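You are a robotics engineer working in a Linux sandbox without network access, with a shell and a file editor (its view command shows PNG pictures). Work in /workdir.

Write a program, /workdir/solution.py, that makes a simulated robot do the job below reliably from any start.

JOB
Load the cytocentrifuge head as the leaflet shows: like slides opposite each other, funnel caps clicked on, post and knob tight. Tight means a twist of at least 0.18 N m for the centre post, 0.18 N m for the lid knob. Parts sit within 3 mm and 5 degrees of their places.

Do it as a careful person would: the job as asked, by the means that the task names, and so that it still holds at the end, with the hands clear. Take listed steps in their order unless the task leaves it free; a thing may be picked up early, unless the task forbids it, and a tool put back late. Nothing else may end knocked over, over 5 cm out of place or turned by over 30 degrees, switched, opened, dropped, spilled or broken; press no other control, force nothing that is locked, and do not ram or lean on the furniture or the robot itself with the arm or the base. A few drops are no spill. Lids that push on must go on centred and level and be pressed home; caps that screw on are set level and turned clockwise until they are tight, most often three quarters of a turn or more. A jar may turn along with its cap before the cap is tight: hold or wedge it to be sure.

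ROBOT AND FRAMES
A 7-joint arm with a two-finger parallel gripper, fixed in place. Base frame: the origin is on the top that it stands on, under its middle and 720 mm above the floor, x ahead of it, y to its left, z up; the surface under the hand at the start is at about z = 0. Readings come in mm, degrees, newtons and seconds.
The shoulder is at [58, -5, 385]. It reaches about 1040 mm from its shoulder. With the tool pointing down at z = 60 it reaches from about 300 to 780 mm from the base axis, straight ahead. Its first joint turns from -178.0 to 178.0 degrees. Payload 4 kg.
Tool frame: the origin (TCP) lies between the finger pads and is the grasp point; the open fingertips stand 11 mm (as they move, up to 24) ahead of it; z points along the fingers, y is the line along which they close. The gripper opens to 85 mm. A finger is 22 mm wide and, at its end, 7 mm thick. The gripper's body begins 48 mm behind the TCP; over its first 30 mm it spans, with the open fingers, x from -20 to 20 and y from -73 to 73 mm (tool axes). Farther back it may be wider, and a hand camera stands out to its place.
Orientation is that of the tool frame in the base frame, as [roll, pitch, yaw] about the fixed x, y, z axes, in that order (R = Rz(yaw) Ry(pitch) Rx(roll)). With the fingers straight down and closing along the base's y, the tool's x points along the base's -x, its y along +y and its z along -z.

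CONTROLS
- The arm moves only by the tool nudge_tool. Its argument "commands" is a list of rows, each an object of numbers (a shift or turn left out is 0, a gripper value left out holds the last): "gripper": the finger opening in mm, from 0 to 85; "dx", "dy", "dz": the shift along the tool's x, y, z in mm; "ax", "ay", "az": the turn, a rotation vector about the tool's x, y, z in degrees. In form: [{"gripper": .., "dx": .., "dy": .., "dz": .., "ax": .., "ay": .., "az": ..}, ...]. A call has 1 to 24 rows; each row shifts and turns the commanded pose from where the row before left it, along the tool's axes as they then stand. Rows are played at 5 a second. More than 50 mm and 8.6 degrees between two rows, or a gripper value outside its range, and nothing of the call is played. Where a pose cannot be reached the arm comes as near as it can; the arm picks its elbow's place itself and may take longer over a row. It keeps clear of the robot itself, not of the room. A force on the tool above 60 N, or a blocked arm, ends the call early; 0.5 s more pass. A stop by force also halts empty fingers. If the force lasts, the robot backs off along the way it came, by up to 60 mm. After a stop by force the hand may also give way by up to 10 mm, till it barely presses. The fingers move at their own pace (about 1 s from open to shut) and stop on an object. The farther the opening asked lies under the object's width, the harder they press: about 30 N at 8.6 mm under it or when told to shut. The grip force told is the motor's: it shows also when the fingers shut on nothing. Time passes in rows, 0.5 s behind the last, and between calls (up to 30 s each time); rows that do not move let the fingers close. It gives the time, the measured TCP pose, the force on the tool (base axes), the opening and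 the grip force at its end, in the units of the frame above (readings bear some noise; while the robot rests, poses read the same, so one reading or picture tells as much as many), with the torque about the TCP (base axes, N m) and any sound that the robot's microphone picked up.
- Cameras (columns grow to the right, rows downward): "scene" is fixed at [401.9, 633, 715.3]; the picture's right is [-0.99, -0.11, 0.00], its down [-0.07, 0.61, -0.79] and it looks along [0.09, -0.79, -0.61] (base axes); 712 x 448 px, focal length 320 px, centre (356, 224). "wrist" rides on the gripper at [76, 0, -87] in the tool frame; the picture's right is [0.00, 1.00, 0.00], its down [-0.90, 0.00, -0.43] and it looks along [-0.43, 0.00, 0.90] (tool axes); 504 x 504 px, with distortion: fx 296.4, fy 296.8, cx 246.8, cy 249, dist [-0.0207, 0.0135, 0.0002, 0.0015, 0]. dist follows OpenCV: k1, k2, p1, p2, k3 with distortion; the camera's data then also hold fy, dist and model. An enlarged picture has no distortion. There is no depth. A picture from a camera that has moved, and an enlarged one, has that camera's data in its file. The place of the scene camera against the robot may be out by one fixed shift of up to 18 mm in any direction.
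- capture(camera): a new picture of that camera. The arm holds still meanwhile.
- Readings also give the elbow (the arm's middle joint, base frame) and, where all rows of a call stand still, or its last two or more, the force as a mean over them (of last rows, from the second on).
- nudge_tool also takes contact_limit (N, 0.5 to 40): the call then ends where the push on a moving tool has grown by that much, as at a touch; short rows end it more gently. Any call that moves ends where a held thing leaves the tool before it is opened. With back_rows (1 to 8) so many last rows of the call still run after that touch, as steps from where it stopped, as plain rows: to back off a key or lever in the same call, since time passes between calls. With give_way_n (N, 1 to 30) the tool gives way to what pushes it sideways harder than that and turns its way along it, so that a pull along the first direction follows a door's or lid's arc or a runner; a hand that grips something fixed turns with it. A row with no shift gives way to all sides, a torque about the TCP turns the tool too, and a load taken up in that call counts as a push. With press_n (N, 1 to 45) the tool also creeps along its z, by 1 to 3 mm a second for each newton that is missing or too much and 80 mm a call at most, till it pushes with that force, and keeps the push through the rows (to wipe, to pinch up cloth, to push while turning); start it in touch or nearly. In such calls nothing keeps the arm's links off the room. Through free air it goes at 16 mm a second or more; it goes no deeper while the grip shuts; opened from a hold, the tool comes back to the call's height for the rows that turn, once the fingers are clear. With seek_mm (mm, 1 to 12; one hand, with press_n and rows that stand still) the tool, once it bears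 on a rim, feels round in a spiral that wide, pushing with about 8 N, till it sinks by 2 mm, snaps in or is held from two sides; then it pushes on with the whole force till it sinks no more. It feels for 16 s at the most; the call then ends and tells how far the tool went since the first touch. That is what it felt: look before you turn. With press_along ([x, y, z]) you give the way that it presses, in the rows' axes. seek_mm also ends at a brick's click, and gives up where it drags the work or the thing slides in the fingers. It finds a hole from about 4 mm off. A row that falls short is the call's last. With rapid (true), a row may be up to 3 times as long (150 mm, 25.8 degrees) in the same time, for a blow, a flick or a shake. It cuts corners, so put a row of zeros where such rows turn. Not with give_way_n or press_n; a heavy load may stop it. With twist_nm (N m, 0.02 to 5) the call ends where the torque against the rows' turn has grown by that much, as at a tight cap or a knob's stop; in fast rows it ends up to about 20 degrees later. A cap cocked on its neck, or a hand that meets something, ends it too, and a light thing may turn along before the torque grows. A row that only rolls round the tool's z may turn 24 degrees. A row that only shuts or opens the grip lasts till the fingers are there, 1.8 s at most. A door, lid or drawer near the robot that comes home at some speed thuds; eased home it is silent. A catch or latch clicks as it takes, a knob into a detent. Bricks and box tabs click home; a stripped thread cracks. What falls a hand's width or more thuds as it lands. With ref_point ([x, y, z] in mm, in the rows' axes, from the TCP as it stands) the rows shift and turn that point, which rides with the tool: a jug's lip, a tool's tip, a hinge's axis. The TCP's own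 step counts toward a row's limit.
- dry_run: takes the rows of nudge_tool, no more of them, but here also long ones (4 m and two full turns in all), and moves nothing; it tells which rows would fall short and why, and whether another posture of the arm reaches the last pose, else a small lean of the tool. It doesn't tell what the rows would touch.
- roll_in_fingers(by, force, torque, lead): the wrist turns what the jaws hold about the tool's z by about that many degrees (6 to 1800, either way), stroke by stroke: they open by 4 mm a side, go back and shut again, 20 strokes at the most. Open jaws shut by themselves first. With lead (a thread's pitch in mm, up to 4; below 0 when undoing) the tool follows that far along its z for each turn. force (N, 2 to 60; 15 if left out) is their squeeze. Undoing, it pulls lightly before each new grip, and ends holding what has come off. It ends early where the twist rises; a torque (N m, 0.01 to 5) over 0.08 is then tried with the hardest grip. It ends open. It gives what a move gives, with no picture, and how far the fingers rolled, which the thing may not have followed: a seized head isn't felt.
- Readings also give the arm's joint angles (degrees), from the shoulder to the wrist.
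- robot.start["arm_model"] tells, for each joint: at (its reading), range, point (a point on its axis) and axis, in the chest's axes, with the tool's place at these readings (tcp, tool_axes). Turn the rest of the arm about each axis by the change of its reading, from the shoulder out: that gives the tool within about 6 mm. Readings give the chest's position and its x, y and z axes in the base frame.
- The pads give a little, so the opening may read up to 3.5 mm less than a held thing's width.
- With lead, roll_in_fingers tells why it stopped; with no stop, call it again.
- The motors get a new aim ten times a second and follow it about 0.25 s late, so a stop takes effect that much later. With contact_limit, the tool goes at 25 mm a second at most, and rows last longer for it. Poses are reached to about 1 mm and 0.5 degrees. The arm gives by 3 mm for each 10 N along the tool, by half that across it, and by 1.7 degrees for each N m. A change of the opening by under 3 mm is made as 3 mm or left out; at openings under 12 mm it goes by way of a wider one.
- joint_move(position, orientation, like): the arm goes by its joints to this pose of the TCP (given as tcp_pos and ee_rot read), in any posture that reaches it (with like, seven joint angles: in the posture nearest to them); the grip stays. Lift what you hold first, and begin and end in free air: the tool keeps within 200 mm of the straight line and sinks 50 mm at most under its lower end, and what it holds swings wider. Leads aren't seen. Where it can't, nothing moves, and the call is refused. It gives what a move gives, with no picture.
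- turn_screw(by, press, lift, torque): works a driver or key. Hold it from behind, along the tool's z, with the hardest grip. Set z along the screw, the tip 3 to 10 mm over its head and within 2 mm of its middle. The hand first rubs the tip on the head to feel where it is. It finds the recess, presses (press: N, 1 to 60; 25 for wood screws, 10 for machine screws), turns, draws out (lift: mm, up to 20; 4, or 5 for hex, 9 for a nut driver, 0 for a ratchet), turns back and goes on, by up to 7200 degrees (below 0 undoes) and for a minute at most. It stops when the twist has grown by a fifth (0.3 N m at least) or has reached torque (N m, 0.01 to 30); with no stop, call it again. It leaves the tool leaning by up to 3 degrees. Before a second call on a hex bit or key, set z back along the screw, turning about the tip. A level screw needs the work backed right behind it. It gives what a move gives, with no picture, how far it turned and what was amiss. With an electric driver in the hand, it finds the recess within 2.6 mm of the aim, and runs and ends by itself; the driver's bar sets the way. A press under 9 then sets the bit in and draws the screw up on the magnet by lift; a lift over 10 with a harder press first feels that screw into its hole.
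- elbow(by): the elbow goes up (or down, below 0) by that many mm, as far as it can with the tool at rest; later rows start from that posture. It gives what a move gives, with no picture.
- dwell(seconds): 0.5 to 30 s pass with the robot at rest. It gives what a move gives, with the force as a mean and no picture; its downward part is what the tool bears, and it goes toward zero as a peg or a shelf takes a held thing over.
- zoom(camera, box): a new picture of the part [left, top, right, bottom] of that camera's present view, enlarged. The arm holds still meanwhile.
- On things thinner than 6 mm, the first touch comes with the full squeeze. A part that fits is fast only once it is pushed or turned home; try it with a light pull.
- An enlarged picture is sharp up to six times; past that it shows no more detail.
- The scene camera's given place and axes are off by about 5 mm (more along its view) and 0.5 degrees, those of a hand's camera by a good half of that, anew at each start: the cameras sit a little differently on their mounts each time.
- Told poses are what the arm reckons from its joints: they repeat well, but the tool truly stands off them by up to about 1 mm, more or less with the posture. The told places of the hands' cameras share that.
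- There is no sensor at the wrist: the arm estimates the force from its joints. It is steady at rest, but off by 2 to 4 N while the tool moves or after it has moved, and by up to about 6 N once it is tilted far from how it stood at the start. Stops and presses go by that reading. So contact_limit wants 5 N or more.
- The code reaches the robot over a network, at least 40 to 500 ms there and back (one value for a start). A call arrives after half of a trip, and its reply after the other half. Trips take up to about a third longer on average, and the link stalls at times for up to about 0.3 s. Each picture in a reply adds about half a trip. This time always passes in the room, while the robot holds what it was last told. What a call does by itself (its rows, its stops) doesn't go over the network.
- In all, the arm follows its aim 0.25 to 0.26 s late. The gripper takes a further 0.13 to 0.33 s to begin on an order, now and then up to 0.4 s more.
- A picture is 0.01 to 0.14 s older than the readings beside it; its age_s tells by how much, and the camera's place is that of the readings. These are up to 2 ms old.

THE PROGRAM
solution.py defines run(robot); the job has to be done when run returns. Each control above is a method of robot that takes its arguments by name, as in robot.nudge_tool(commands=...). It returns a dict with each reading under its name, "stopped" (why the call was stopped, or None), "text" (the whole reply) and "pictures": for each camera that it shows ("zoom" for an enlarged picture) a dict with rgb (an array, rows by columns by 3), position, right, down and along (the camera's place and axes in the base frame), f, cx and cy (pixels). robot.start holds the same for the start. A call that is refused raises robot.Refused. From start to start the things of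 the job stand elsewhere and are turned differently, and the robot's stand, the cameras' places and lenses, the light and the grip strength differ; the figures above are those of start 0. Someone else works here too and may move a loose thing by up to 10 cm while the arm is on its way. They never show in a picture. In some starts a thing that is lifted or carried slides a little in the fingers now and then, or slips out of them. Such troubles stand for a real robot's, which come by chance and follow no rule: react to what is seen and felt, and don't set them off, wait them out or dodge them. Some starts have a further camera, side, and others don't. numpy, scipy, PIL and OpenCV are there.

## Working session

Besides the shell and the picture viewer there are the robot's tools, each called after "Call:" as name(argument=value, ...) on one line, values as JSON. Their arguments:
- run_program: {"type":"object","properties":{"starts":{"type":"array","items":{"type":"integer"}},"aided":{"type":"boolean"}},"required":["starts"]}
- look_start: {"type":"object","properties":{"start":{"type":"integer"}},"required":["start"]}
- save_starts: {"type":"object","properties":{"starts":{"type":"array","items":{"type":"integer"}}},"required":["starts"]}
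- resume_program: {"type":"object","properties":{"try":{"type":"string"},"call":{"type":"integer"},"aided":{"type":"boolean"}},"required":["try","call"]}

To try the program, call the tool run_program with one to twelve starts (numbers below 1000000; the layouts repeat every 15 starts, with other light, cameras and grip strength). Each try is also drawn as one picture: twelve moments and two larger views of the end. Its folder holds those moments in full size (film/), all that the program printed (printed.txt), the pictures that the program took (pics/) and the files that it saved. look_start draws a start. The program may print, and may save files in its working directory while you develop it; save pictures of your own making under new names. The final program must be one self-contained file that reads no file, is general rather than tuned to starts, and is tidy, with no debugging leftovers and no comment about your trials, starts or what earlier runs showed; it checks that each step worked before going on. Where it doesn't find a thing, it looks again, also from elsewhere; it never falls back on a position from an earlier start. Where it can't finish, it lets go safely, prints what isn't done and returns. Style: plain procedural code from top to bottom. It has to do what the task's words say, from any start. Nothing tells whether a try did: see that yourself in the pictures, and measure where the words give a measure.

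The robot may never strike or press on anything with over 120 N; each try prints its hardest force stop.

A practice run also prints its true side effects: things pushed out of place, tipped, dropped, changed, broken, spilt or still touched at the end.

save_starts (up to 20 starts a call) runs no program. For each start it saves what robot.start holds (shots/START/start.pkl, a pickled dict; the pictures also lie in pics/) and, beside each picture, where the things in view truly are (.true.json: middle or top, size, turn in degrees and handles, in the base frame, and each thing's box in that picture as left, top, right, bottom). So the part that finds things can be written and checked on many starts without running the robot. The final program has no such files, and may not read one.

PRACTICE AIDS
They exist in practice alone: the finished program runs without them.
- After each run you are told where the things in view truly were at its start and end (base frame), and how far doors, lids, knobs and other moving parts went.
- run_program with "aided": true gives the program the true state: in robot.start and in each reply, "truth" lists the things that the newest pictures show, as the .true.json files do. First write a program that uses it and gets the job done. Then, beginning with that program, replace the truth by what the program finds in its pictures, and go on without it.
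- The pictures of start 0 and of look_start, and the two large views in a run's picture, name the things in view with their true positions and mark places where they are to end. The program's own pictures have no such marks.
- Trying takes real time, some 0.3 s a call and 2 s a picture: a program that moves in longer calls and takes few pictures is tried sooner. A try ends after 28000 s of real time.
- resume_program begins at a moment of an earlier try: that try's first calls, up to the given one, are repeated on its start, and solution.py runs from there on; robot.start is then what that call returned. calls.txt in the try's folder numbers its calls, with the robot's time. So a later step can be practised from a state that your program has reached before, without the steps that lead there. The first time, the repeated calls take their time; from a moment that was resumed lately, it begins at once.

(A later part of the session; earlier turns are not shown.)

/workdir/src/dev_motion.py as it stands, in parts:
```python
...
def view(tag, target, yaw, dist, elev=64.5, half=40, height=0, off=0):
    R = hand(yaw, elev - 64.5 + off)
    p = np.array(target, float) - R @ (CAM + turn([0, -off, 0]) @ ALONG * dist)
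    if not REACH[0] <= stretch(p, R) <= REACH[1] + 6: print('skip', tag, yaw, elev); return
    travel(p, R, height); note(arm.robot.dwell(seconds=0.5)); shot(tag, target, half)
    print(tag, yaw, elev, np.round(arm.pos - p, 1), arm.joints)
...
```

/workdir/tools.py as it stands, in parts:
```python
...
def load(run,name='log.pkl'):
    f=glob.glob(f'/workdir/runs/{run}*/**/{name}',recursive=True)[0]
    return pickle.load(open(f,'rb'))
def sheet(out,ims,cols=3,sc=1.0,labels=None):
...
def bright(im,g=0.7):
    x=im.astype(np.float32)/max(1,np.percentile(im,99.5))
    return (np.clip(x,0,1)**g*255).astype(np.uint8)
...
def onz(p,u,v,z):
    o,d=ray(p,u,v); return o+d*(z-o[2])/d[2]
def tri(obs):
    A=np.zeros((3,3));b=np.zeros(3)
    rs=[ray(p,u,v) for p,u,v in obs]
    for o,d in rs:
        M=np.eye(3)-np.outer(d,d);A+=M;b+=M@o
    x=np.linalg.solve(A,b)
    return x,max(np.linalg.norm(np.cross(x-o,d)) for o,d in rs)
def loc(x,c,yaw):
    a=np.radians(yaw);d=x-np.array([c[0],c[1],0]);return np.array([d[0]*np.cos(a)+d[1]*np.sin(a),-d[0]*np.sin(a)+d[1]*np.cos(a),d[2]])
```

View /workdir/v/a.png

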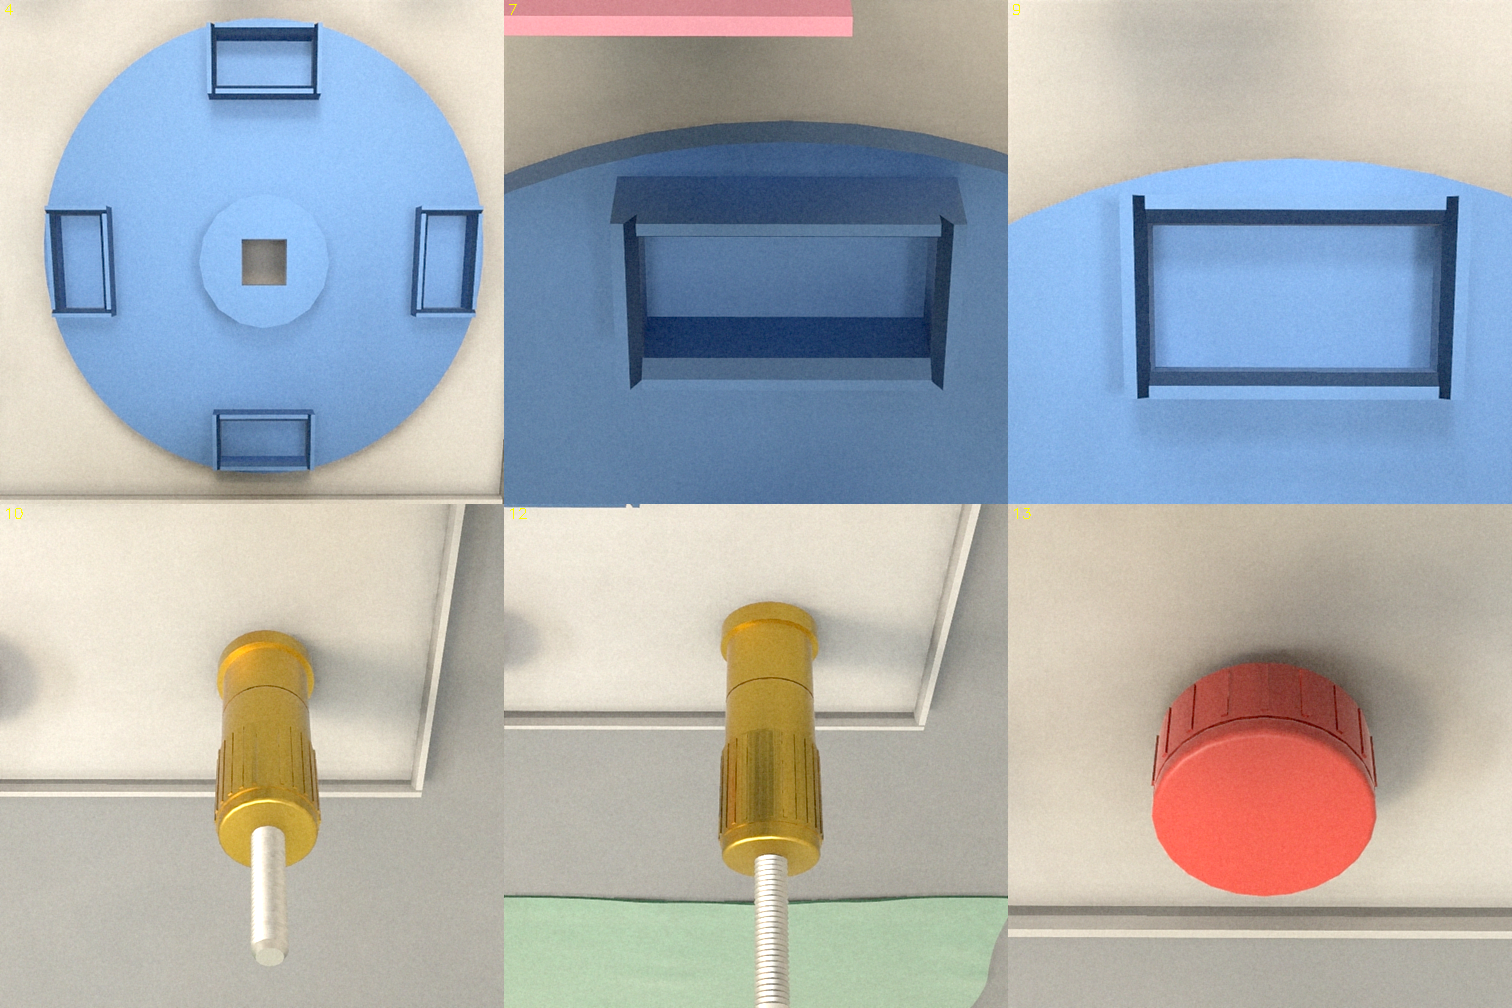

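View /workdir/v/b.png

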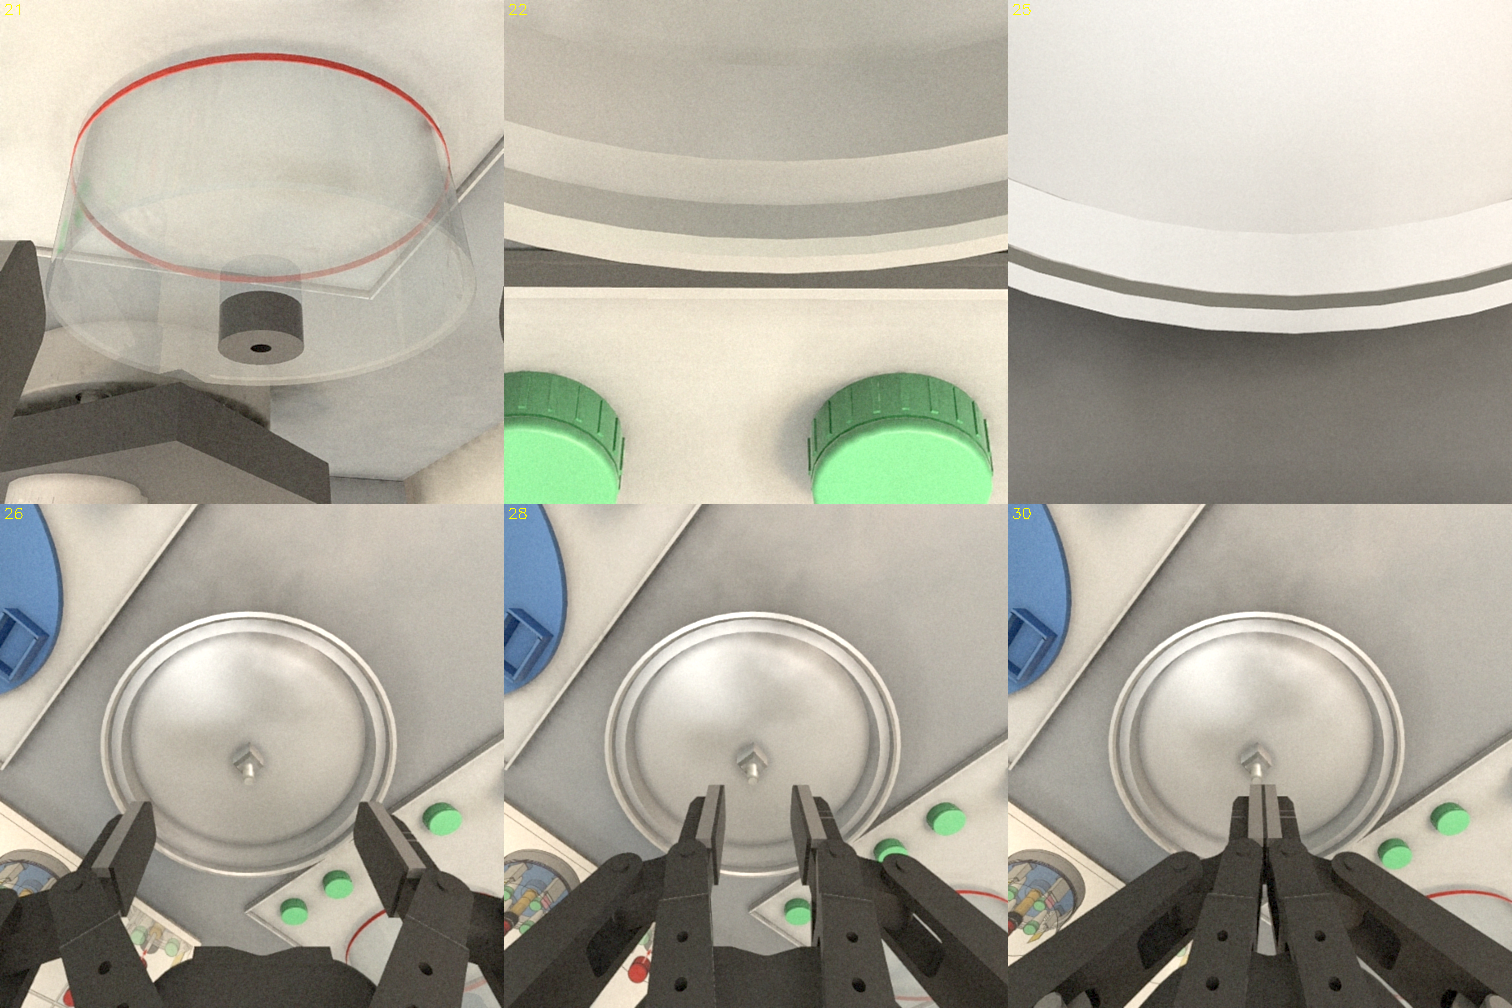

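```bash
cd /workdir; python3 -c "
from tools import *
np.set_printoptions(precision=2,suppress=True)
L=load('006');P=lambda i:L[i]['pic']
def t(n,*o):
    x,e=tri([(P(i),u,v) for i,u,v in o]);print(n,loc(x,C,Y),round(e,2))
C,Y=[580,177],45
t('pocket outer corner',(7,107,224),(9,112,196),(4,205,23))
t('pocket ch1',(7,120,224),(9,125,196),(4,210,23))
t('pocket ch2',(7,449,224),(9,451,196),(4,320,24))
t('pocket ch3',(7,126,389),(9,130,399),(4,209,100))
t('pocket ch4',(7,439,389),(9,442,400),(4,320,100))
t('pocket in top',(7,136,236),(9,139,210))
t('pocket in top2',(7,140,379),(9,141,386))
t('pocket in low',(7,140,358),(9,141,367))
t('pocket base',(7,140,317),(9,147,367))
t('plate edge',(7,282,142),(9,288,159))
z=28
for u,v in ((242,239),(287,239),(242,285),(287,285),(200,262),(329,262)): print('hole',loc(onz(P(4),u,v,z),C,Y))
t('post top centre',(10,268,329),(12,267,352))
t('post top near',(10,268,296),(12,267,332))
t('post base near',(10,265,127),(12,265,98))
t('post flange top near',(10,265,138),(12,265,116))
t('post ring',(10,265,182),(12,265,174))
t('post knurl',(10,266,226),(12,266,226))
for u,v,z in ((269,453,120),(217,329,80),(319,329,80),(218,175,10),(314,175,10),(252,340,82),(284,340,82)): print(loc(onz(P(10),u,v,z),C,Y))
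for u,v,z in ((145,306,20),(368,306,20),(257,160,4),(257,222,20),(257,391,20)): print('knob',loc(onz(P(13),u,v,z),C,Y))
C,Y=[450,-27],45
t('rim out',(22,280,273),(25,285,333))
t('rim in',(22,280,257),(25,285,310))
t('rim ch',(22,280,239),(25,285,296))
t('ledge in',(22,280,161),(25,285,233))
t('ledge out',(22,280,205),(25,285,296))
"
```

```text
pocket outer corner [ 16.69 -78.23  18.32] 0.49
pocket ch1 [ 15.12 -78.23  18.33] 0.32
pocket ch2 [-22.65 -78.19  17.88] 0.34
pocket ch3 [ 15.55 -54.59  16.29] 1.14
pocket ch4 [-23.05 -54.61  16.12] 1.09
pocket in top [ 13.26 -76.84  18.72] 0.09
pocket in top2 [ 13.42 -57.35  18.91] 0.12
pocket in low [ 13.45 -59.44  17.53] 0.14
pocket base [ 13.76 -58.81   7.24] 0.19
plate edge [ -3.74 -82.95   6.74] 0.18
hole [ 4.46 -5.66 28.  ]
hole [-11.76  -5.66  28.  ]
hole [ 4.54 10.52 28.  ]
hole [-11.93  10.51  28.  ]
hole [19.75  2.37 28.  ]
hole [-27.1    2.36  28.  ]
post top centre [151.28  53.8   71.39] 0.1
post top near [141.06  53.68  71.11] 0.1
post base near [138.83  53.61   3.33] 0.13
post flange top near [137.95  53.55  10.28] 0.11
post ring [140.43  53.44  27.45] 0.08
post knurl [144.95  53.64  40.35] 0.05
[136.1   53.31 120.  ]
[142.9   42.35  80.  ]
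[142.86  65.05  80.  ]
[150.55  40.51  10.  ]
[150.48  67.65  10.  ]
[144.34  50.14  82.  ]
[144.33  57.24  82.  ]
knob [154.16 -58.31  20.  ]
knob [153.96 -24.42  20.  ]
knob [138.32 -41.37   4.  ]
knob [137.7  -41.36  20.  ]
knob [172.67 -41.2   20.  ]
rim out [-102.6    -3.51   38.37] 0.22
rim in [-100.18   -3.5    38.33] 0.22
rim ch [-98.75  -3.51  36.79] 0.23
ledge in [-92.14  -3.56  30.54] 0.25
ledge out [-98.87  -3.57  30.3 ] 0.24
```

```bash
cd /workdir; cat > src/a_head.py <<'E'
"""Loads the cytocentrifuge head in the leaflet's order: carrier plate, centre post, clips, slides,
funnels, caps, lid, knob.

Each part is found by matching an edge model to pictures of the hand camera, is measured again in
the fingers, and is lowered into its measured seat with a limit on the force. Lengths are in mm,
angles in degrees, and a pose is a 4 x 4 matrix.
"""
import math
from types import SimpleNamespace

import cv2
import numpy as np
from scipy.ndimage import gaussian_filter1d
from scipy.optimize import least_squares
from scipy.spatial import ConvexHull
from scipy.spatial.transform import Rotation

UP = np.array([0.0, 0.0, 1.0])


class Trouble(Exception):
    """A step that could not be done."""


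# ---------------------------------------------------------------- poses

def turn(vector):
    return Rotation.from_rotvec(np.asarray(vector, float), degrees=True).as_matrix()


def rotvec(rot):
    return Rotation.from_matrix(rot[:3, :3]).as_rotvec(degrees=True)


def pose(place=(0, 0, 0), rot=None):
    result = np.eye(4)
    result[:3, 3] = place
    if rot is not None:
        result[:3, :3] = rot[:3, :3]
    return result


def upright(place, yaw=0.0):
    return pose(place, turn([0, 0, yaw]))


def shifted(frame, by):
    return pose(frame[:3, 3] + by, frame)


def inverse(frame):
    return pose(-frame[:3, :3].T @ frame[:3, 3], frame[:3, :3].T)


def apply(frame, points):
    return np.asarray(points, float) @ frame[:3, :3].T + frame[:3, 3]


def heading(yaw):
    return np.array([math.cos(math.radians(yaw)), math.sin(math.radians(yaw)), 0.0])


def bearing(vector):
    return math.degrees(math.atan2(vector[1], vector[0]))


def yaw_of(frame):
    return bearing(frame[:3, 0])


def tilt_of(frame):
    return math.degrees(math.acos(min(1.0, abs(frame[2, 2]))))


def wrap(angle, period=360.0):
    return (angle + period / 2) % period - period / 2


def apart(a, b):
    """Level distance between two poses."""
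    return float(np.linalg.norm(a[:2, 3] - b[:2, 3]))


E
cat > src/b_shapes.py <<'E'
# ---------------------------------------------------------------- edge models
# A shape has straight edges, rings (x, y, z, radius), drums (x, y, z0, radius0, z1, radius1) whose
# outline depends on the view, and convex solids that hide what lies behind them.

def shape(lines=(), rings=(), drums=(), solids=()):
    return SimpleNamespace(lines=list(lines), rings=list(rings), drums=list(drums), solids=list(solids))


def joined(*shapes):
    return shape(*(sum((getattr(s, key) for s in shapes), []) for key in ("lines", "rings", "drums", "solids")))


def planes_of(corners):
    return np.unique(ConvexHull(corners).equations.round(5), axis=0)


def block(corners):
    corners = np.array(corners, float)
    planes = planes_of(corners)
    on = np.abs(corners @ planes[:, :3].T + planes[:, 3]) < 0.01
    lines = [corners[[i, j]] for i in range(len(corners)) for j in range(i) if (on[i] & on[j]).sum() >= 2]
    return shape(lines, solids=[planes])


def box(xs, ys, zs):
    return block([(x, y, z) for x in xs for y in ys for z in zs])


def wall_along_x(xs, section):
    return block([(x, y, z) for x in xs for y, z in section])


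def wall_along_y(ys, section):
    return block([(x, y, z) for y in ys for x, z in section])


def drum(z0, r0, z1, r1, y=0.0, rims=(True, True)):
    ends = ((z0, r0), (z1, r1))
    corners = [np.array([0, y, z]) + r * heading(a) for z, r in ends for a in range(0, 360, 20)]
    rings = [(0, y, z, r) for (z, r), sharp in zip(ends, rims) if sharp]
    return shape(rings=rings, drums=[(0, y, z0, r0, z1, r1)], solids=[planes_of(corners)])


def moved_solids(solids, frame):
    back = inverse(frame)
    return [planes @ back for planes in solids]


def moved(model, frame):
    """The shape in another upright frame."""
    rings = [(*apply(frame, ring[:3]), ring[3]) for ring in model.rings]
    drums = [(*apply(frame, (x, y, z0)), r0, z1 + frame[2, 3], r1) for x, y, z0, r0, z1, r1 in model.drums]
    return shape([apply(frame, line) for line in model.lines], rings, drums, moved_solids(model.solids, frame))


def with_twin(model):
    """The shape and its mirror image in x."""
    flip = np.diag([-1.0, 1.0, 1.0, 1.0])
    return joined(model, moved(model, flip))


def square(half, z):
    corners = np.array([(half, half, z), (-half, half, z), (-half, -half, z), (half, -half, z)])
    return shape([corners[[i, i - 1]] for i in range(4)])


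# Every part has its origin at the middle of its foot. Clip, slide and funnel have y towards their back.
HUB = joined(box((-8, 8), (-8, 8), (12, 28)),
             block([(x * h, y * h, z) for h, z in ((8, 28), (6, 32)) for x in (-1, 1) for y in (-1, 1)]),
             square(8, 28), drum(32, 3.8, 50.5, 3.8, rims=(False, False)), shape(rings=[(0, 0, 52, 2.9)]))
RIM = shape(rings=[(0, 0, 40, 100.4), (0, 0, 40, 98.0), (0, 0, 32, 90.0)])
BOWL = joined(HUB, RIM)
POCKET = joined(with_twin(wall_along_y((-11.6, 11.6), [(17.6, 4), (20.6, 4), (20.6, 16), (19.1, 16), (17.6, 13)])),
                *[wall_along_x((-17.6, 17.6), [(s * 8.6, 4), (s * 11.6, 4), (s * 11.6, 16), (s * 10.1, 16),
                                               (s * 8.6, 13)]) for s in (-1, 1)])
POCKET_RADIUS = 69.0
PLATE = joined(drum(0, 86, 4, 86), drum(4, 23, 24, 23, rims=(False, True)), square(8.4, 24),
               *[moved(POCKET, upright(POCKET_RADIUS * heading(a + 90), a)) for a in (0, 90, 180, 270)])
POST = joined(drum(0, 13.5, 6, 13.5), drum(6, 12, 36, 12, rims=(False, False)),
              drum(36, 12.3, 67, 12.3, rims=(False, True)), drum(67, 3.8, 104, 3.8, rims=(False, False)),
              shape(rings=[(0, 0, 24, 12.1), (0, 0, 106, 2.9)]))
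CLIP = joined(wall_along_x((-17, 17), [(5, 0), (8, 0), (8, 58), (6.8, 58), (5, 54)]),
              with_twin(wall_along_y((-8, 5), [(13.6, 0), (17, 0), (17, 52), (15.4, 52), (13.6, 48)])),
              with_twin(wall_along_x((9, 13.6), [(-8, 0), (-3.8, 0), (-3.8, 48), (-5.6, 52), (-8, 52)])),
              box((-13.6, 13.6), (-8, 5), (0, 6)))
SLIDE = joined(box((-13, 13), (-0.6, 0.6), (0, 76)),
               shape([np.array([(-13, y, 56), (13, y, 56)]) for y in (-0.6, 0.6)]))
CUP_Y = -19.3
FUNNEL = joined(box((-13, 13), (-1.7, 1.7), (0, 56)), drum(50, 11, 66, 11, CUP_Y, (False, True)),
                drum(14.5, 4.5, 50, 11, CUP_Y, (False, False)), shape(rings=[(0, CUP_Y, 66, 9)]),
                shape(solids=box((-5, 5), (CUP_Y, -1.8), (16, 26)).solids))
CAP = drum(0, 14, 12, 14)
KNOB = drum(0, 17, 16, 17)
LID = joined(drum(75, 18, 95, 18), shape(rings=[(0, 0, 95, 4.5), (0, 0, 0, 95.5), (0, 0, 3, 95.5)]))


E
cat > src/c_vision.py <<'E'
# ---------------------------------------------------------------- matching a shape to pictures
# A view holds a picture without distortion, its camera's pose (x right, y down, z along) and the
# solids that stand in its way.

def project(view, points):
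    local = (points - view.camera[:3, 3]) @ view.camera[:3, :3]
    return local[..., :2] / np.maximum(local[..., 2:], 1.0) * view.focal + view.centre


def unproject(view, pixels, z):
    """Where the rays through these pixels meet the level z."""
    flat = (np.asarray(pixels, float) - view.centre) / view.focal
    rays = np.concatenate([flat, np.ones_like(flat[..., :1])], -1) @ view.camera[:3, :3].T
    return view.camera[:3, 3] + rays * ((z - view.camera[2, 3]) / np.minimum(rays[..., 2:], -1e-3))


def inside(view, pixels, margin=0):
    height, width = view.image.shape[:2]
    return ((pixels >= margin) & (pixels <= np.array([width, height]) - 1 - margin)).all(-1)


def hidden(points, eye, solids):
    result = np.zeros(points.shape[:-1], bool)
    for planes in solids:
        start = points @ planes[:, :3].T + planes[:, 3] + 0.06
        slope = (eye - points) @ planes[:, :3].T
        crossing = -start / np.where(np.abs(slope) < 1e-9, 1e-9, slope)
        enter = np.where(slope <= -1e-9, crossing, 0).max(-1).clip(0)
        leave = np.where(slope > -1e-9, crossing, 1).min(-1).clip(None, 1)
        result |= enter < leave
    return result


def outline(model, frame, view, length=22, samples=8):
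    """The shape's edges that a view shows, in pieces of about that many pixels: (piece, sample, xyz)."""
    eye = apply(inverse(frame), view.camera[:3, 3])
    step = length * np.linalg.norm(eye - 30 * UP) / view.focal
    lines = list(model.lines)
    for x, y, z0, r0, z1, r1 in model.drums:
        to_eye = eye - (x, y, z0)
        cosine = (r0 + (r1 - r0) / (z1 - z0) * to_eye[2]) / max(np.linalg.norm(to_eye[:2]), 1e-6)
        for side in (-1, 1) if abs(cosine) < 0.9 else ():
            out = heading(bearing(to_eye) + side * math.degrees(math.acos(cosine)))
            lines.append(np.array([(x, y, z0) + r0 * out, (x, y, z1) + r1 * out]))
    pieces = [np.zeros((0, samples, 3))]
    for a, b in lines:
        count = max(1, round(np.linalg.norm(b - a) / step))
        share = (np.arange(count * samples) + 1.5) / (count * samples + 2)
        pieces.append((a + share[:, None] * (b - a)).reshape(count, samples, 3))
    straight = np.concatenate(pieces)
    touching = sum((straight @ planes[:, :3].T + planes[:, 3]).max(-1).mean(-1) < 0.02 for planes in model.solids)
    pieces = [straight[np.broadcast_to(touching < 2, len(straight))]]
    for x, y, z, radius in model.rings:
        count = max(6, round(2 * math.pi * radius / step))
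        angle = np.arange(count * samples) * 2 * math.pi / (count * samples)
        ring = np.stack([x + radius * np.cos(angle), y + radius * np.sin(angle), np.full_like(angle, z)], -1)
        pieces.append(ring.reshape(count, samples, 3))
    pieces = np.concatenate(pieces)
    pixels = project(view, apply(frame, pieces))
    keep = inside(view, pixels, 3).all(1) & (np.linalg.norm(pixels[:, -1] - pixels[:, 0], axis=-1) > length / 5)
    pieces = pieces[keep]
    solids = model.solids + moved_solids(view.solids, inverse(frame))
    return pieces[~hidden(pieces[:, [0, samples // 2, -1]], eye, solids).any(1)]


def edge_field(view, blur):
    """Edge directions as complex numbers of twice the angle, near 1 in size on any clear edge."""
    if not view.fields:
        smooth = cv2.GaussianBlur(view.image, (0, 0), 1.1)
        gx, gy = cv2.Sobel(smooth, -1, 1, 0), cv2.Sobel(smooth, -1, 0, 1)
        energy = (gx * gx + gy * gy).sum(-1)
        field = np.dstack([(gx * gx - gy * gy).sum(-1), (2 * gx * gy).sum(-1)])
        view.fields[0] = field / (energy + 6 * np.median(energy) + 1e-3)[..., None]
    if blur not in view.fields:
        view.fields[blur] = cv2.GaussianBlur(view.fields[0], (0, 0), blur)
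    return view.fields[blur][..., 0] + 1j * view.fields[blur][..., 1]


def agreement(view, pieces, rots, places, blur):
    """For each trial pose: how well the picture's edges run along the pieces."""
    field = edge_field(view, blur)
    ends = np.einsum("nij,pkj->npki", rots, pieces[:, [0, -1]], optimize=True) + places[:, None, None]
    pixels = project(view, ends)
    along = (pixels[:, :, 1] - pixels[:, :, 0]) @ np.array([1, 1j])
    middle = pixels.mean(2).round().astype(int)
    seen = inside(view, middle)
    middle[~seen] = 0
    value = -(field[middle[..., 1], middle[..., 0]] * np.conj(along ** 2)).real / (np.abs(along) ** 2 + 1e-9)
    return (value * seen).sum(1)


def varied(frame, changes, pivot):
    """Rotations and places of a pose after changes (shift, turn about a pivot), all in its own axes."""
    rots = frame[:3, :3] @ turn(changes[:, 3:])
    return rots, apply(frame, changes[:, :3] + pivot) - rots @ pivot


def changed(frame, change, pivot):
    rots, places = varied(frame, np.array([change]), pivot)
    return pose(places[0], rots[0])


def search(model, frame, views, span, pivot):
    """The best pose within a span about a guess, by a random search that narrows step by step."""
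    random = np.random.default_rng(0)
    outlines = [outline(model, frame, view, 12, 2) for view in views]
    outlines = [pieces[random.permutation(len(pieces))[:170]] for pieces in outlines]
    changes = random.uniform(-1, 1, (3000, 6)) * span
    changes[:500] *= 0.3
    for blur, spread, count in ((4, 0.12, 50), (2.5, 0.06, 25), (1.5, 0.03, 10), (1, 0.015, 4), (1, 0, 1)):
        rots, places = varied(frame, changes, pivot)
        score = sum(agreement(view, pieces, rots, places, blur) for view, pieces in zip(views, outlines))
        best = changes[np.argsort(-score)[:count]]
        changes = np.vstack([best, best[np.arange(1000) % count] + random.normal(0, spread, (1000, 6)) * span])
        changes = changes.clip(-1.3 * span, 1.3 * span)
    return changed(frame, best[0], pivot)


def find_edges(view, points, window):
    """For each piece: its normal, its middle, the offset of the edge found near it, and a weight."""
    pixels = project(view, points)
    along = pixels[:, -1] - pixels[:, 0]
    normal = along[:, ::-1] * (1, -1) / np.linalg.norm(along, axis=1, keepdims=True)
    offsets = np.arange(-window - 4, window + 5)
    grid = (pixels[:, :, None] + normal[:, None, None] * offsets[:, None]).astype(np.float32)
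    strips = cv2.remap(view.image, grid.reshape(len(points), -1, 2), None, cv2.INTER_LINEAR,
                       borderMode=cv2.BORDER_REPLICATE).reshape(len(points), -1, len(offsets), 3)
    slope = np.linalg.norm(gaussian_filter1d(strips.mean(1), 1.0, axis=1, order=1), axis=-1)
    before, here, after = slope[:, 3:-5], slope[:, 4:-4], slope[:, 5:-3]
    floor = np.percentile(slope, 25) * 2.5 + 0.15
    strength = np.where((here > before) & (here >= after) & (here > floor), here / (here + 2 * floor), 0)
    pick = (strength * np.exp(-(offsets[4:-4] / window) ** 2)).argmax(1)
    rows = np.arange(len(points))
    a, b, c = before[rows, pick], here[rows, pick], after[rows, pick]
    offset = offsets[4:-4][pick] + (0.5 * (a - c) / np.minimum(a - 2 * b + c, -1e-6)).clip(-0.5, 0.5)
    return normal, pixels.mean(1), offset, strength[rows, pick]


def matches(model, frame, view, window):
    pieces = outline(model, frame, view)
    if len(pieces) == 0:
        return None
    normal, middle, offset, weight = find_edges(view, apply(frame, pieces), window)
    return SimpleNamespace(view=view, points=pieces.mean(1), normal=normal, offset=offset, weight=weight,
                           goal=project(view, apply(frame, pieces.mean(1))) + normal * offset[:, None])


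def misses(match, frame, view):
    return ((project(view, apply(frame, match.points)) - match.goal) * match.normal).sum(1) * match.weight


def share_seen(model, frame, views):
    """The share of the shape's visible edges that the pictures confirm."""
    found = [m for m in (matches(model, frame, view, 3) for view in views) if m]
    hits = sum(int(((np.abs(m.offset) < 1.6) & (m.weight > 0)).sum()) for m in found)
    return hits / max(12, sum(len(m.offset) for m in found))


def fit(model, guess, views, span, pivot=(0, 0, 0), searching=True):
    """The pose of a shape near a guess, and the share of its edges seen there.

    The span gives how far the guess may be off: along and about the shape's own x, y and z."""
    span, pivot = np.array(span, float), np.array(pivot, float)
    frame = search(model, guess, views, span, pivot) if searching else guess
    back = inverse(guess) @ frame
    change = np.concatenate([apply(back, pivot) - pivot, rotvec(back)])
    free = span > 0

    def frame_at(values):
        change[free] = values
        return changed(guess, change, pivot)

    def residuals(values):
        trial = frame_at(values)
        return np.concatenate([misses(m, trial, m.view) for m in found] + [values / span[free]])

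    for window in (5, 3, 3):
        found = [m for m in (matches(model, frame, view, window) for view in views) if m]
        frame = frame_at(least_squares(residuals, change[free].copy(), loss="soft_l1", f_scale=0.4).x)
    return frame, share_seen(model, frame, views)


E
cat > devv.py <<'E'
import glob
for f in ('a_head','b_shapes','c_vision'): exec(open(f'/workdir/src/{f}.py').read())
from tools import load,sheet,bright
np.set_printoptions(precision=2,suppress=True,linewidth=160)
def mkview(l,corr=np.eye(4)):
    p=l['pic']; cam=pose(p['position'],np.column_stack([p['right'],p['down'],p['along']]))
    u,_,vt=np.linalg.svd(cam[:3,:3]); cam[:3,:3]=u@vt
    img=p['rgb']
    if 'dist' in p:
        K=np.array([[p['f'],0,p['cx']],[0,p['fy'],p['cy']],[0,0,1]]); K2=K.copy();K2[1,1]=p['f']
        img=cv2.undistort(img,K,np.array(p['dist']),None,K2)
    return SimpleNamespace(image=img.astype(np.float32),told=cam,camera=cam@corr,focal=p['f'],centre=np.array([p['cx'],p['cy']])-0.5,solids=[],fields={})
def overlay(view,*pairs,sc=1):
    im=bright(view.image.astype(np.uint8)); im=cv2.resize(im,None,fx=sc,fy=sc)
    for model,frame in zip(pairs[::2],pairs[1::2]):
        pc=outline(model,frame,view)
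        if not len(pc): continue
        n,m,off,w=find_edges(view,apply(frame,pc),3)
        for q,o,ww in zip(project(view,apply(frame,pc)),off,w):
            col=(0,255,0) if ww>0 and abs(o)<1.6 else (255,0,0)
            for s in q[1::2]: cv2.circle(im,tuple(((s+0.5)*sc-0.5).round().astype(int)),0,col,-1)
            for s in q[1::2]: cv2.circle(im,tuple(((s+0.5)*sc-0.5).round().astype(int)+[1,0]),0,col,-1)
    return im
E
cat > t1.py <<'E'
exec(open('devv.py').read())
import time
L=load('005')
for tag,model,g in (('hub',HUB,upright([500,-72,0],138)),('clip',CLIP,upright([471,153,4],137)),('funnel',FUNNEL,upright([711,-113,4],137)@pose([0,14.3,0])),('slide',SLIDE,upright([429,108,4],137)),('bowl',BOWL,upright([500,-72,0],138)),('plate',PLATE,upright([298,54,4],137))):
    for l in L:
        if l['tag']!=tag: continue
        v=mkview(l); t=time.time()
        f,q=fit(model,g,[v],[4,4,3,0,0,4])
        print(tag,f[:3,3],round(yaw_of(f),2),round(q,2),round(time.time()-t,2))
E
python3 t1.py
```

```text
hub [502.12 -72.69   0.86] 138.25 0.71 0.53
hub [501.42 -71.56   2.04] 138.25 0.91 0.49
hub [500.28 -70.72   1.09] 138.23 0.6 0.39
hub [498.9  -71.49   1.36] 138.05 0.77 0.46
hub [498.91 -71.71   2.96] 137.97 0.75 0.4
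hub [498.67 -73.59   1.82] 138.28 0.82 0.54
hub [499.98 -74.4    1.49] 138.33 0.76 0.4
hub [497.76 -73.21   1.15] 138.24 0.83 0.28
hub [498.5  -72.56   1.23] 138.21 0.86 0.43
clip [471.09 150.56   3.07] 137.27 0.96 0.61
clip [469.65 151.3    2.46] 137.3 0.89 0.66
clip [468.67 152.82   2.6 ] 137.31 0.85 0.57
clip [469.13 154.46   2.96] 137.33 0.89 0.6
clip [470.96 155.3    3.2 ] 137.28 0.95 0.6
clip [472.47 155.03   3.09] 137.25 0.86 0.66
clip [473.51 153.38   3.03] 137.38 0.87 0.59
clip [468.81 152.47   2.62] 137.26 0.95 0.6
clip [468.71 152.71   2.56] 137.25 0.98 0.43
clip [468.69 152.65   3.66] 137.17 0.83 0.47
clip [468.93 154.24   3.59] 137.37 0.88 0.48
clip [470.83 155.22   3.68] 137.17 0.91 0.62
funnel [ 704.02 -122.76    1.73] 136.63 0.69 0.56
funnel [ 702.72 -121.47    2.23] 137.75 0.75 0.58
funnel [ 700.31 -120.94    2.06] 137.08 0.77 0.51
funnel [ 699.19 -122.43    2.94] 136.88 0.73 0.55
funnel [ 698.99 -124.18    3.21] 137.38 0.71 0.55
funnel [ 700.03 -125.78    3.27] 137.89 0.69 0.56
funnel [ 702.22 -126.69    2.25] 137.37 0.77 0.56
funnel [ 702.88 -127.29    3.34] 137.59 0.65 0.56
funnel [ 698.93 -124.28    0.44] 137.32 0.52 0.4
slide [428.39 111.29   5.34] 136.29 0.52 0.53
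slide [430.94 107.14   7.  ] 136.57 0.51 0.53
slide [431.57 107.77   4.44] 137.27 0.58 0.43
slide [431.69 108.06   4.86] 136.74 0.46 0.49
bowl [498.96 -74.79  -0.44] 137.66 0.91 0.57
bowl [497.94 -71.09  -0.57] 138.62 0.88 0.57
bowl [501.43 -70.3   -0.44] 138.18 0.95 0.39
bowl [497.79 -70.99   0.52] 139.18 0.38 0.47
plate [297.67  56.16   5.48] 137.35 0.61 0.5
plate [295.59  53.35   4.84] 137.25 0.66 0.5
```

```bash
cd /workdir; cat > t2.py <<'E'
exec(open('devv.py').read())
import sys
def corr_of(x): return pose(x[:3],turn(x[3:6]))
def bundle(L,specs,x0=np.zeros(6),fixcam=False,perview=0.0):
    G=[]
    for tags,model,g,span in specs:
        vs=[mkview(l,corr_of(x0)) for l in L if l['tag'] in tags]
        fs=[fit(model,g,[v],span)[0] for v in vs]
        G.append((model,g,vs,fs,[matches(model,f,v,3) for f,v in zip(fs,vs)],np.array(span)>0))
    def res(x):
        out=[x[:3]/3,x[3:6]/0.4]
        for k,(model,g,vs,fs,ms,free) in enumerate(G):
            f=changed(g,x[6+6*k:12+6*k]*free,np.zeros(3))
            for v,m in zip(vs,ms):
                v.camera=v.told@corr_of(x0 if fixcam else x); out.append(misses(m,f,v))
        out.append(x[6:]*1e-3)
        return np.concatenate(out)
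    x=least_squares(res,np.r_[x0,np.zeros(6*len(G))],loss='soft_l1',f_scale=1.5).x
    res(x); print('camera',x[:6])
    out=[]
    for k,(model,g,vs,fs,ms,free) in enumerate(G):
        f=changed(g,x[6+6*k:12+6*k]*free,np.zeros(3))
        each=[fit(model,f,[v],free*np.array([1.5,1.5,1.5,1,1,1])) for v in vs]
        print(specs[k][0],f[:3,3],round(yaw_of(f),2),'tilt',round(tilt_of(f),2),'rms',np.array([e[0][:3,3]-f[:3,3] for e in each]).std(0),'mean',np.array([e[0][:3,3]-f[:3,3] for e in each]).mean(0),np.array([e[1] for e in each]))
        out.append((f,vs,[e[0] for e in each]))
    return x[:6],out
def edges(model,f,vs,fs,win=7,lateral=True):
    # per-edge offsets; each view keeps only a shift across its line of sight
    fr=[]
    for v,e in zip(vs,fs):
        d=e[:3,3]+e[:3,:3]@[0,0,40]-f[:3,3]-f[:3,:3]@[0,0,40]; s=f[:3,3]+[0,0,40]-v.camera[:3,3]; s/=np.linalg.norm(s)
        fr.append(shifted(f,(d-s*(d@s))*lateral))
    items=[('L',shape([l],solids=model.solids),l) for l in model.lines]+[('R',shape(rings=[r],solids=model.solids),r) for r in model.rings]+[('D',shape(drums=[d],solids=model.solids),d) for d in model.drums]
    for kind,sh,it in items:
        A=[];b=[];nv=0
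        for v,e in zip(vs,fr):
            m=matches(sh,e,v,win)
            if not m or (m.weight>0).sum()<1: continue
            nv+=1
            for p,n,o,w in zip(m.points,m.normal,m.offset,m.weight):
                if w==0: continue
                if kind=='L': B=np.eye(3)
                else:
                    r=p-np.array([it[0],it[1],p[2]]); r/=np.linalg.norm(r); B=np.array([r,UP*(kind=='R'),[0,1,0]])
                A.append([w*(project(v,apply(e,p+0.01*d))-project(v,apply(e,p)))@n/0.01 for d in B]); b.append(w*o)
        if len(b)<5: continue
        A=np.array(A);b=np.array(b)
        x=least_squares(lambda x:np.r_[A@x-b,x*1.5],np.zeros(3),loss='soft_l1',f_scale=0.4).x
        if np.abs(x).max()>0.13 or kind!='L': print('  ',kind,np.array(it).ravel(),'->',x,'n',len(b),nv,'med',round(np.median(np.abs(A@x-b)),2))
if __name__=='__main__':
    L=load('005'); S=[4,4,3,0,0,4]
    specs=[(('hub',),HUB,upright([500,-72,0],138),S),(('clip',),CLIP,upright([471,153,4],137),S),(('funnel',),FUNNEL,upright([711,-113,4],137)@pose([0,14.3,0]),S),(('slide',),SLIDE,upright([429,108,4],137),[4,4,3,2,0,4]),(('bowl',),BOWL,upright([500,-72,0],138),S),(('cap',),CAP,upright([646,-168,4]),[4,4,3,0,0,0])]
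    x,_=bundle(L,specs[:2])
    x,out=bundle(L,specs,x,True)
    for s,o in zip(specs,out): print(s[0]); edges(s[1],*o)
    sheet('a',[overlay(o[1][k],s[1],o[2][k]) for s,o,k in zip(specs,out,(1,1,1,1,0,0))])
E
python3 t2.py
```

```text
camera [ 1.14 -0.96 -2.22  0.03  0.11  0.01]
('hub',) [500.15 -72.7    1.22] 138.04 tilt 0.0 rms [0.6  0.76 0.82] mean [0.26 0.25 1.42] [0.79 0.85 0.69 0.77 0.75 0.8  0.75 0.83 0.85]
('clip',) [471.06 153.04   4.19] 137.35 tilt 0.0 rms [0.18 0.19 0.18] mean [0.07 0.01 0.22] [0.95 0.9  0.85 0.9  0.95 0.86 0.85 0.95 0.96 0.84 0.88 0.9 ]
camera [0. 0. 0. 0. 0. 0.]
('hub',) [500.13 -72.72   1.18] 138.05 tilt 0.0 rms [0.6  0.76 0.82] mean [0.27 0.27 1.46] [0.79 0.85 0.69 0.77 0.76 0.8  0.75 0.83 0.85]
('clip',) [471.06 153.04   4.18] 137.35 tilt 0.0 rms [0.18 0.19 0.18] mean [0.07 0.01 0.23] [0.95 0.9  0.85 0.9  0.95 0.86 0.85 0.95 0.98 0.84 0.88 0.9 ]
('funnel',) [ 701.3  -123.84    4.29] 137.24 tilt 0.0 rms [0.4  0.35 0.76] mean [ 0.18 -0.1  -0.47] [0.68 0.74 0.75 0.7  0.69 0.69 0.77 0.66 0.48]
('slide',) [428.7  107.01   4.6 ] 137.48 tilt 1.07 rms [0.23 0.29 0.27] mean [-0.15 -0.95  0.38] [0.7  0.74 0.68 0.62]
('bowl',) [500.11 -72.57   0.76] 141.09 tilt 0.0 rms [0.34 0.06 0.21] mean [-0.05 -0.02 -0.23] [0.89 0.89 0.95 0.96]
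('cap',) [ 646.35 -168.87    3.86] 0.0 tilt 0.0 rms [1.55 2.44 0.13] mean [-1.01 -0.07 -3.53] [0.84 0.86 0.79]
('hub',)
   L [-8.  8. 12. -8. -8. 12.] -> [-0.14  0.   -0.55] n 20 3 med 0.32
   L [ 8. -8. 12. -8. -8. 12.] -> [ 0.   -0.18 -0.48] n 26 4 med 0.34
   L [ 8.  8. 12. -8.  8. 12.] -> [0.   0.63 1.06] n 14 2 med 0.27
   L [ 8.  8. 12.  8. -8. 12.] -> [ 0.11 -0.   -0.73] n 15 3 med 0.31
   L [ 6. -6. 32.  8. -8. 28.] -> [ 0.06 -0.32  0.15] n 14 8 med 1.33
   L [ 6.  6. 32. -6.  6. 32.] -> [0.   0.02 0.22] n 28 7 med 0.38
   R [ 0.   0.  52.   2.9] -> [ 0.11 -0.91 -0.06] n 54 8 med 0.24
   D [ 0.   0.  32.   3.8 50.5  3.8] -> [ 0.18  0.   -0.04] n 124 8 med 0.26
('clip',)
   L [ 17.   8.   0. -17.   8.   0.] -> [0.   2.15 7.9 ] n 26 2 med 0.13
   L [17.  -8.   0.  13.6 -8.   0. ] -> [ 0.   -0.03 -0.38] n 6 6 med 1.91
   L [17.  5.  0. 17. -8.  0.] -> [-0.38 -0.    0.33] n 10 2 med 0.13
   L [-17.   -8.    0.  -13.6  -8.    0. ] -> [ 0.   -0.11  0.26] n 6 6 med 2.15
   L [-17.   5.   0. -17.  -8.   0.] -> [-0.15  0.    1.95] n 19 4 med 0.74
   L [-9.  -3.8 48.  -9.  -3.8  0. ] -> [-0.06  0.14  0.  ] n 70 7 med 0.39
   L [-13.6  -3.8  48.   -9.   -3.8  48. ] -> [0.   0.14 0.01] n 16 8 med 0.44
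('funnel',)
   L [-13.    1.7  56.  -13.   -1.7  56. ] -> [-0.05  0.   -1.56] n 8 8 med 0.9
   L [-13.    1.7  56.  -13.    1.7   0. ] -> [0.14 0.25 0.  ] n 68 4 med 0.81
   L [ 13.   -1.7   0.  -13.   -1.7   0. ] -> [ 0.    0.39 -0.65] n 23 6 med 0.71
   L [ 13.   -1.7  56.  -13.   -1.7  56. ] -> [ 0.   -0.08 -1.48] n 60 9 med 0.84
   L [ 13.    1.7   0.  -13.    1.7   0. ] -> [ 0.   -0.26 -0.72] n 14 2 med 0.34
   L [ 13.    1.7  56.  -13.    1.7  56. ] -> [ 0.    0.05 -1.67] n 62 9 med 0.44
   L [13.   1.7 56.  13.  -1.7 56. ] -> [-0.05 -0.   -0.51] n 9 9 med 0.45
   L [13.   1.7 56.  13.   1.7  0. ] -> [-0.03  0.16  0.  ] n 83 5 med 0.59
   R [  0.  -19.3  66.   11. ] -> [ 0.04 -0.14  0.13] n 195 9 med 0.57
   R [  0.  -19.3  66.    9. ] -> [-0.08 -0.14  0.13] n 159 9 med 0.52
   D [  0.  -19.3  50.   11.   66.   11. ] -> [0.02 0.   0.18] n 78 8 med 0.58
   D [  0.  -19.3  14.5   4.5  50.   11. ] -> [0.24 0.   0.12] n 146 8 med 1.09
('slide',)
   L [-13.   -0.6  76.  -13.   -0.6   0. ] -> [ 0.01 -0.14  0.  ] n 52 3 med 0.92
   L [ 13.   -0.6  76.  -13.   -0.6  76. ] -> [ 0.   -0.56  0.03] n 26 4 med 0.2
   L [ 13.    0.6   0.  -13.    0.6   0. ] -> [0.   0.28 0.63] n 23 4 med 0.83
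   L [ 13.    0.6  76.  -13.    0.6  76. ] -> [ 0.   -0.21  0.04] n 26 4 med 0.17
('bowl',)
   L [-8. -8. 28. -8. -8. 12.] -> [-0.2   0.23  0.  ] n 6 3 med 0.03
   R [ 0.   0.  52.   2.9] -> [ 0.02 -0.05 -0.03] n 24 4 med 0.15
   R [  0.    0.   40.  100.4] -> [ 0.06 -0.01 -0.03] n 256 4 med 0.14
   R [ 0.  0. 40. 98.] -> [-0.1  -0.13  0.02] n 252 4 med 0.2
   R [ 0.  0. 32. 90.] -> [-0.24  0.04  0.02] n 221 4 med 0.16
   D [ 0.   0.  32.   3.8 50.5  3.8] -> [0.11 0.   0.04] n 12 3 med 0.18
('cap',)
   R [ 0.  0.  0. 14.] -> [-0.49  0.16 -0.14] n 34 3 med 0.55
   R [ 0.  0. 12. 14.] -> [ 0.2  -0.18  0.02] n 117 3 med 1.41
   D [ 0.  0.  0. 14. 12. 14.] -> [0.1  0.   0.05] n 30 3 med 0.39
```

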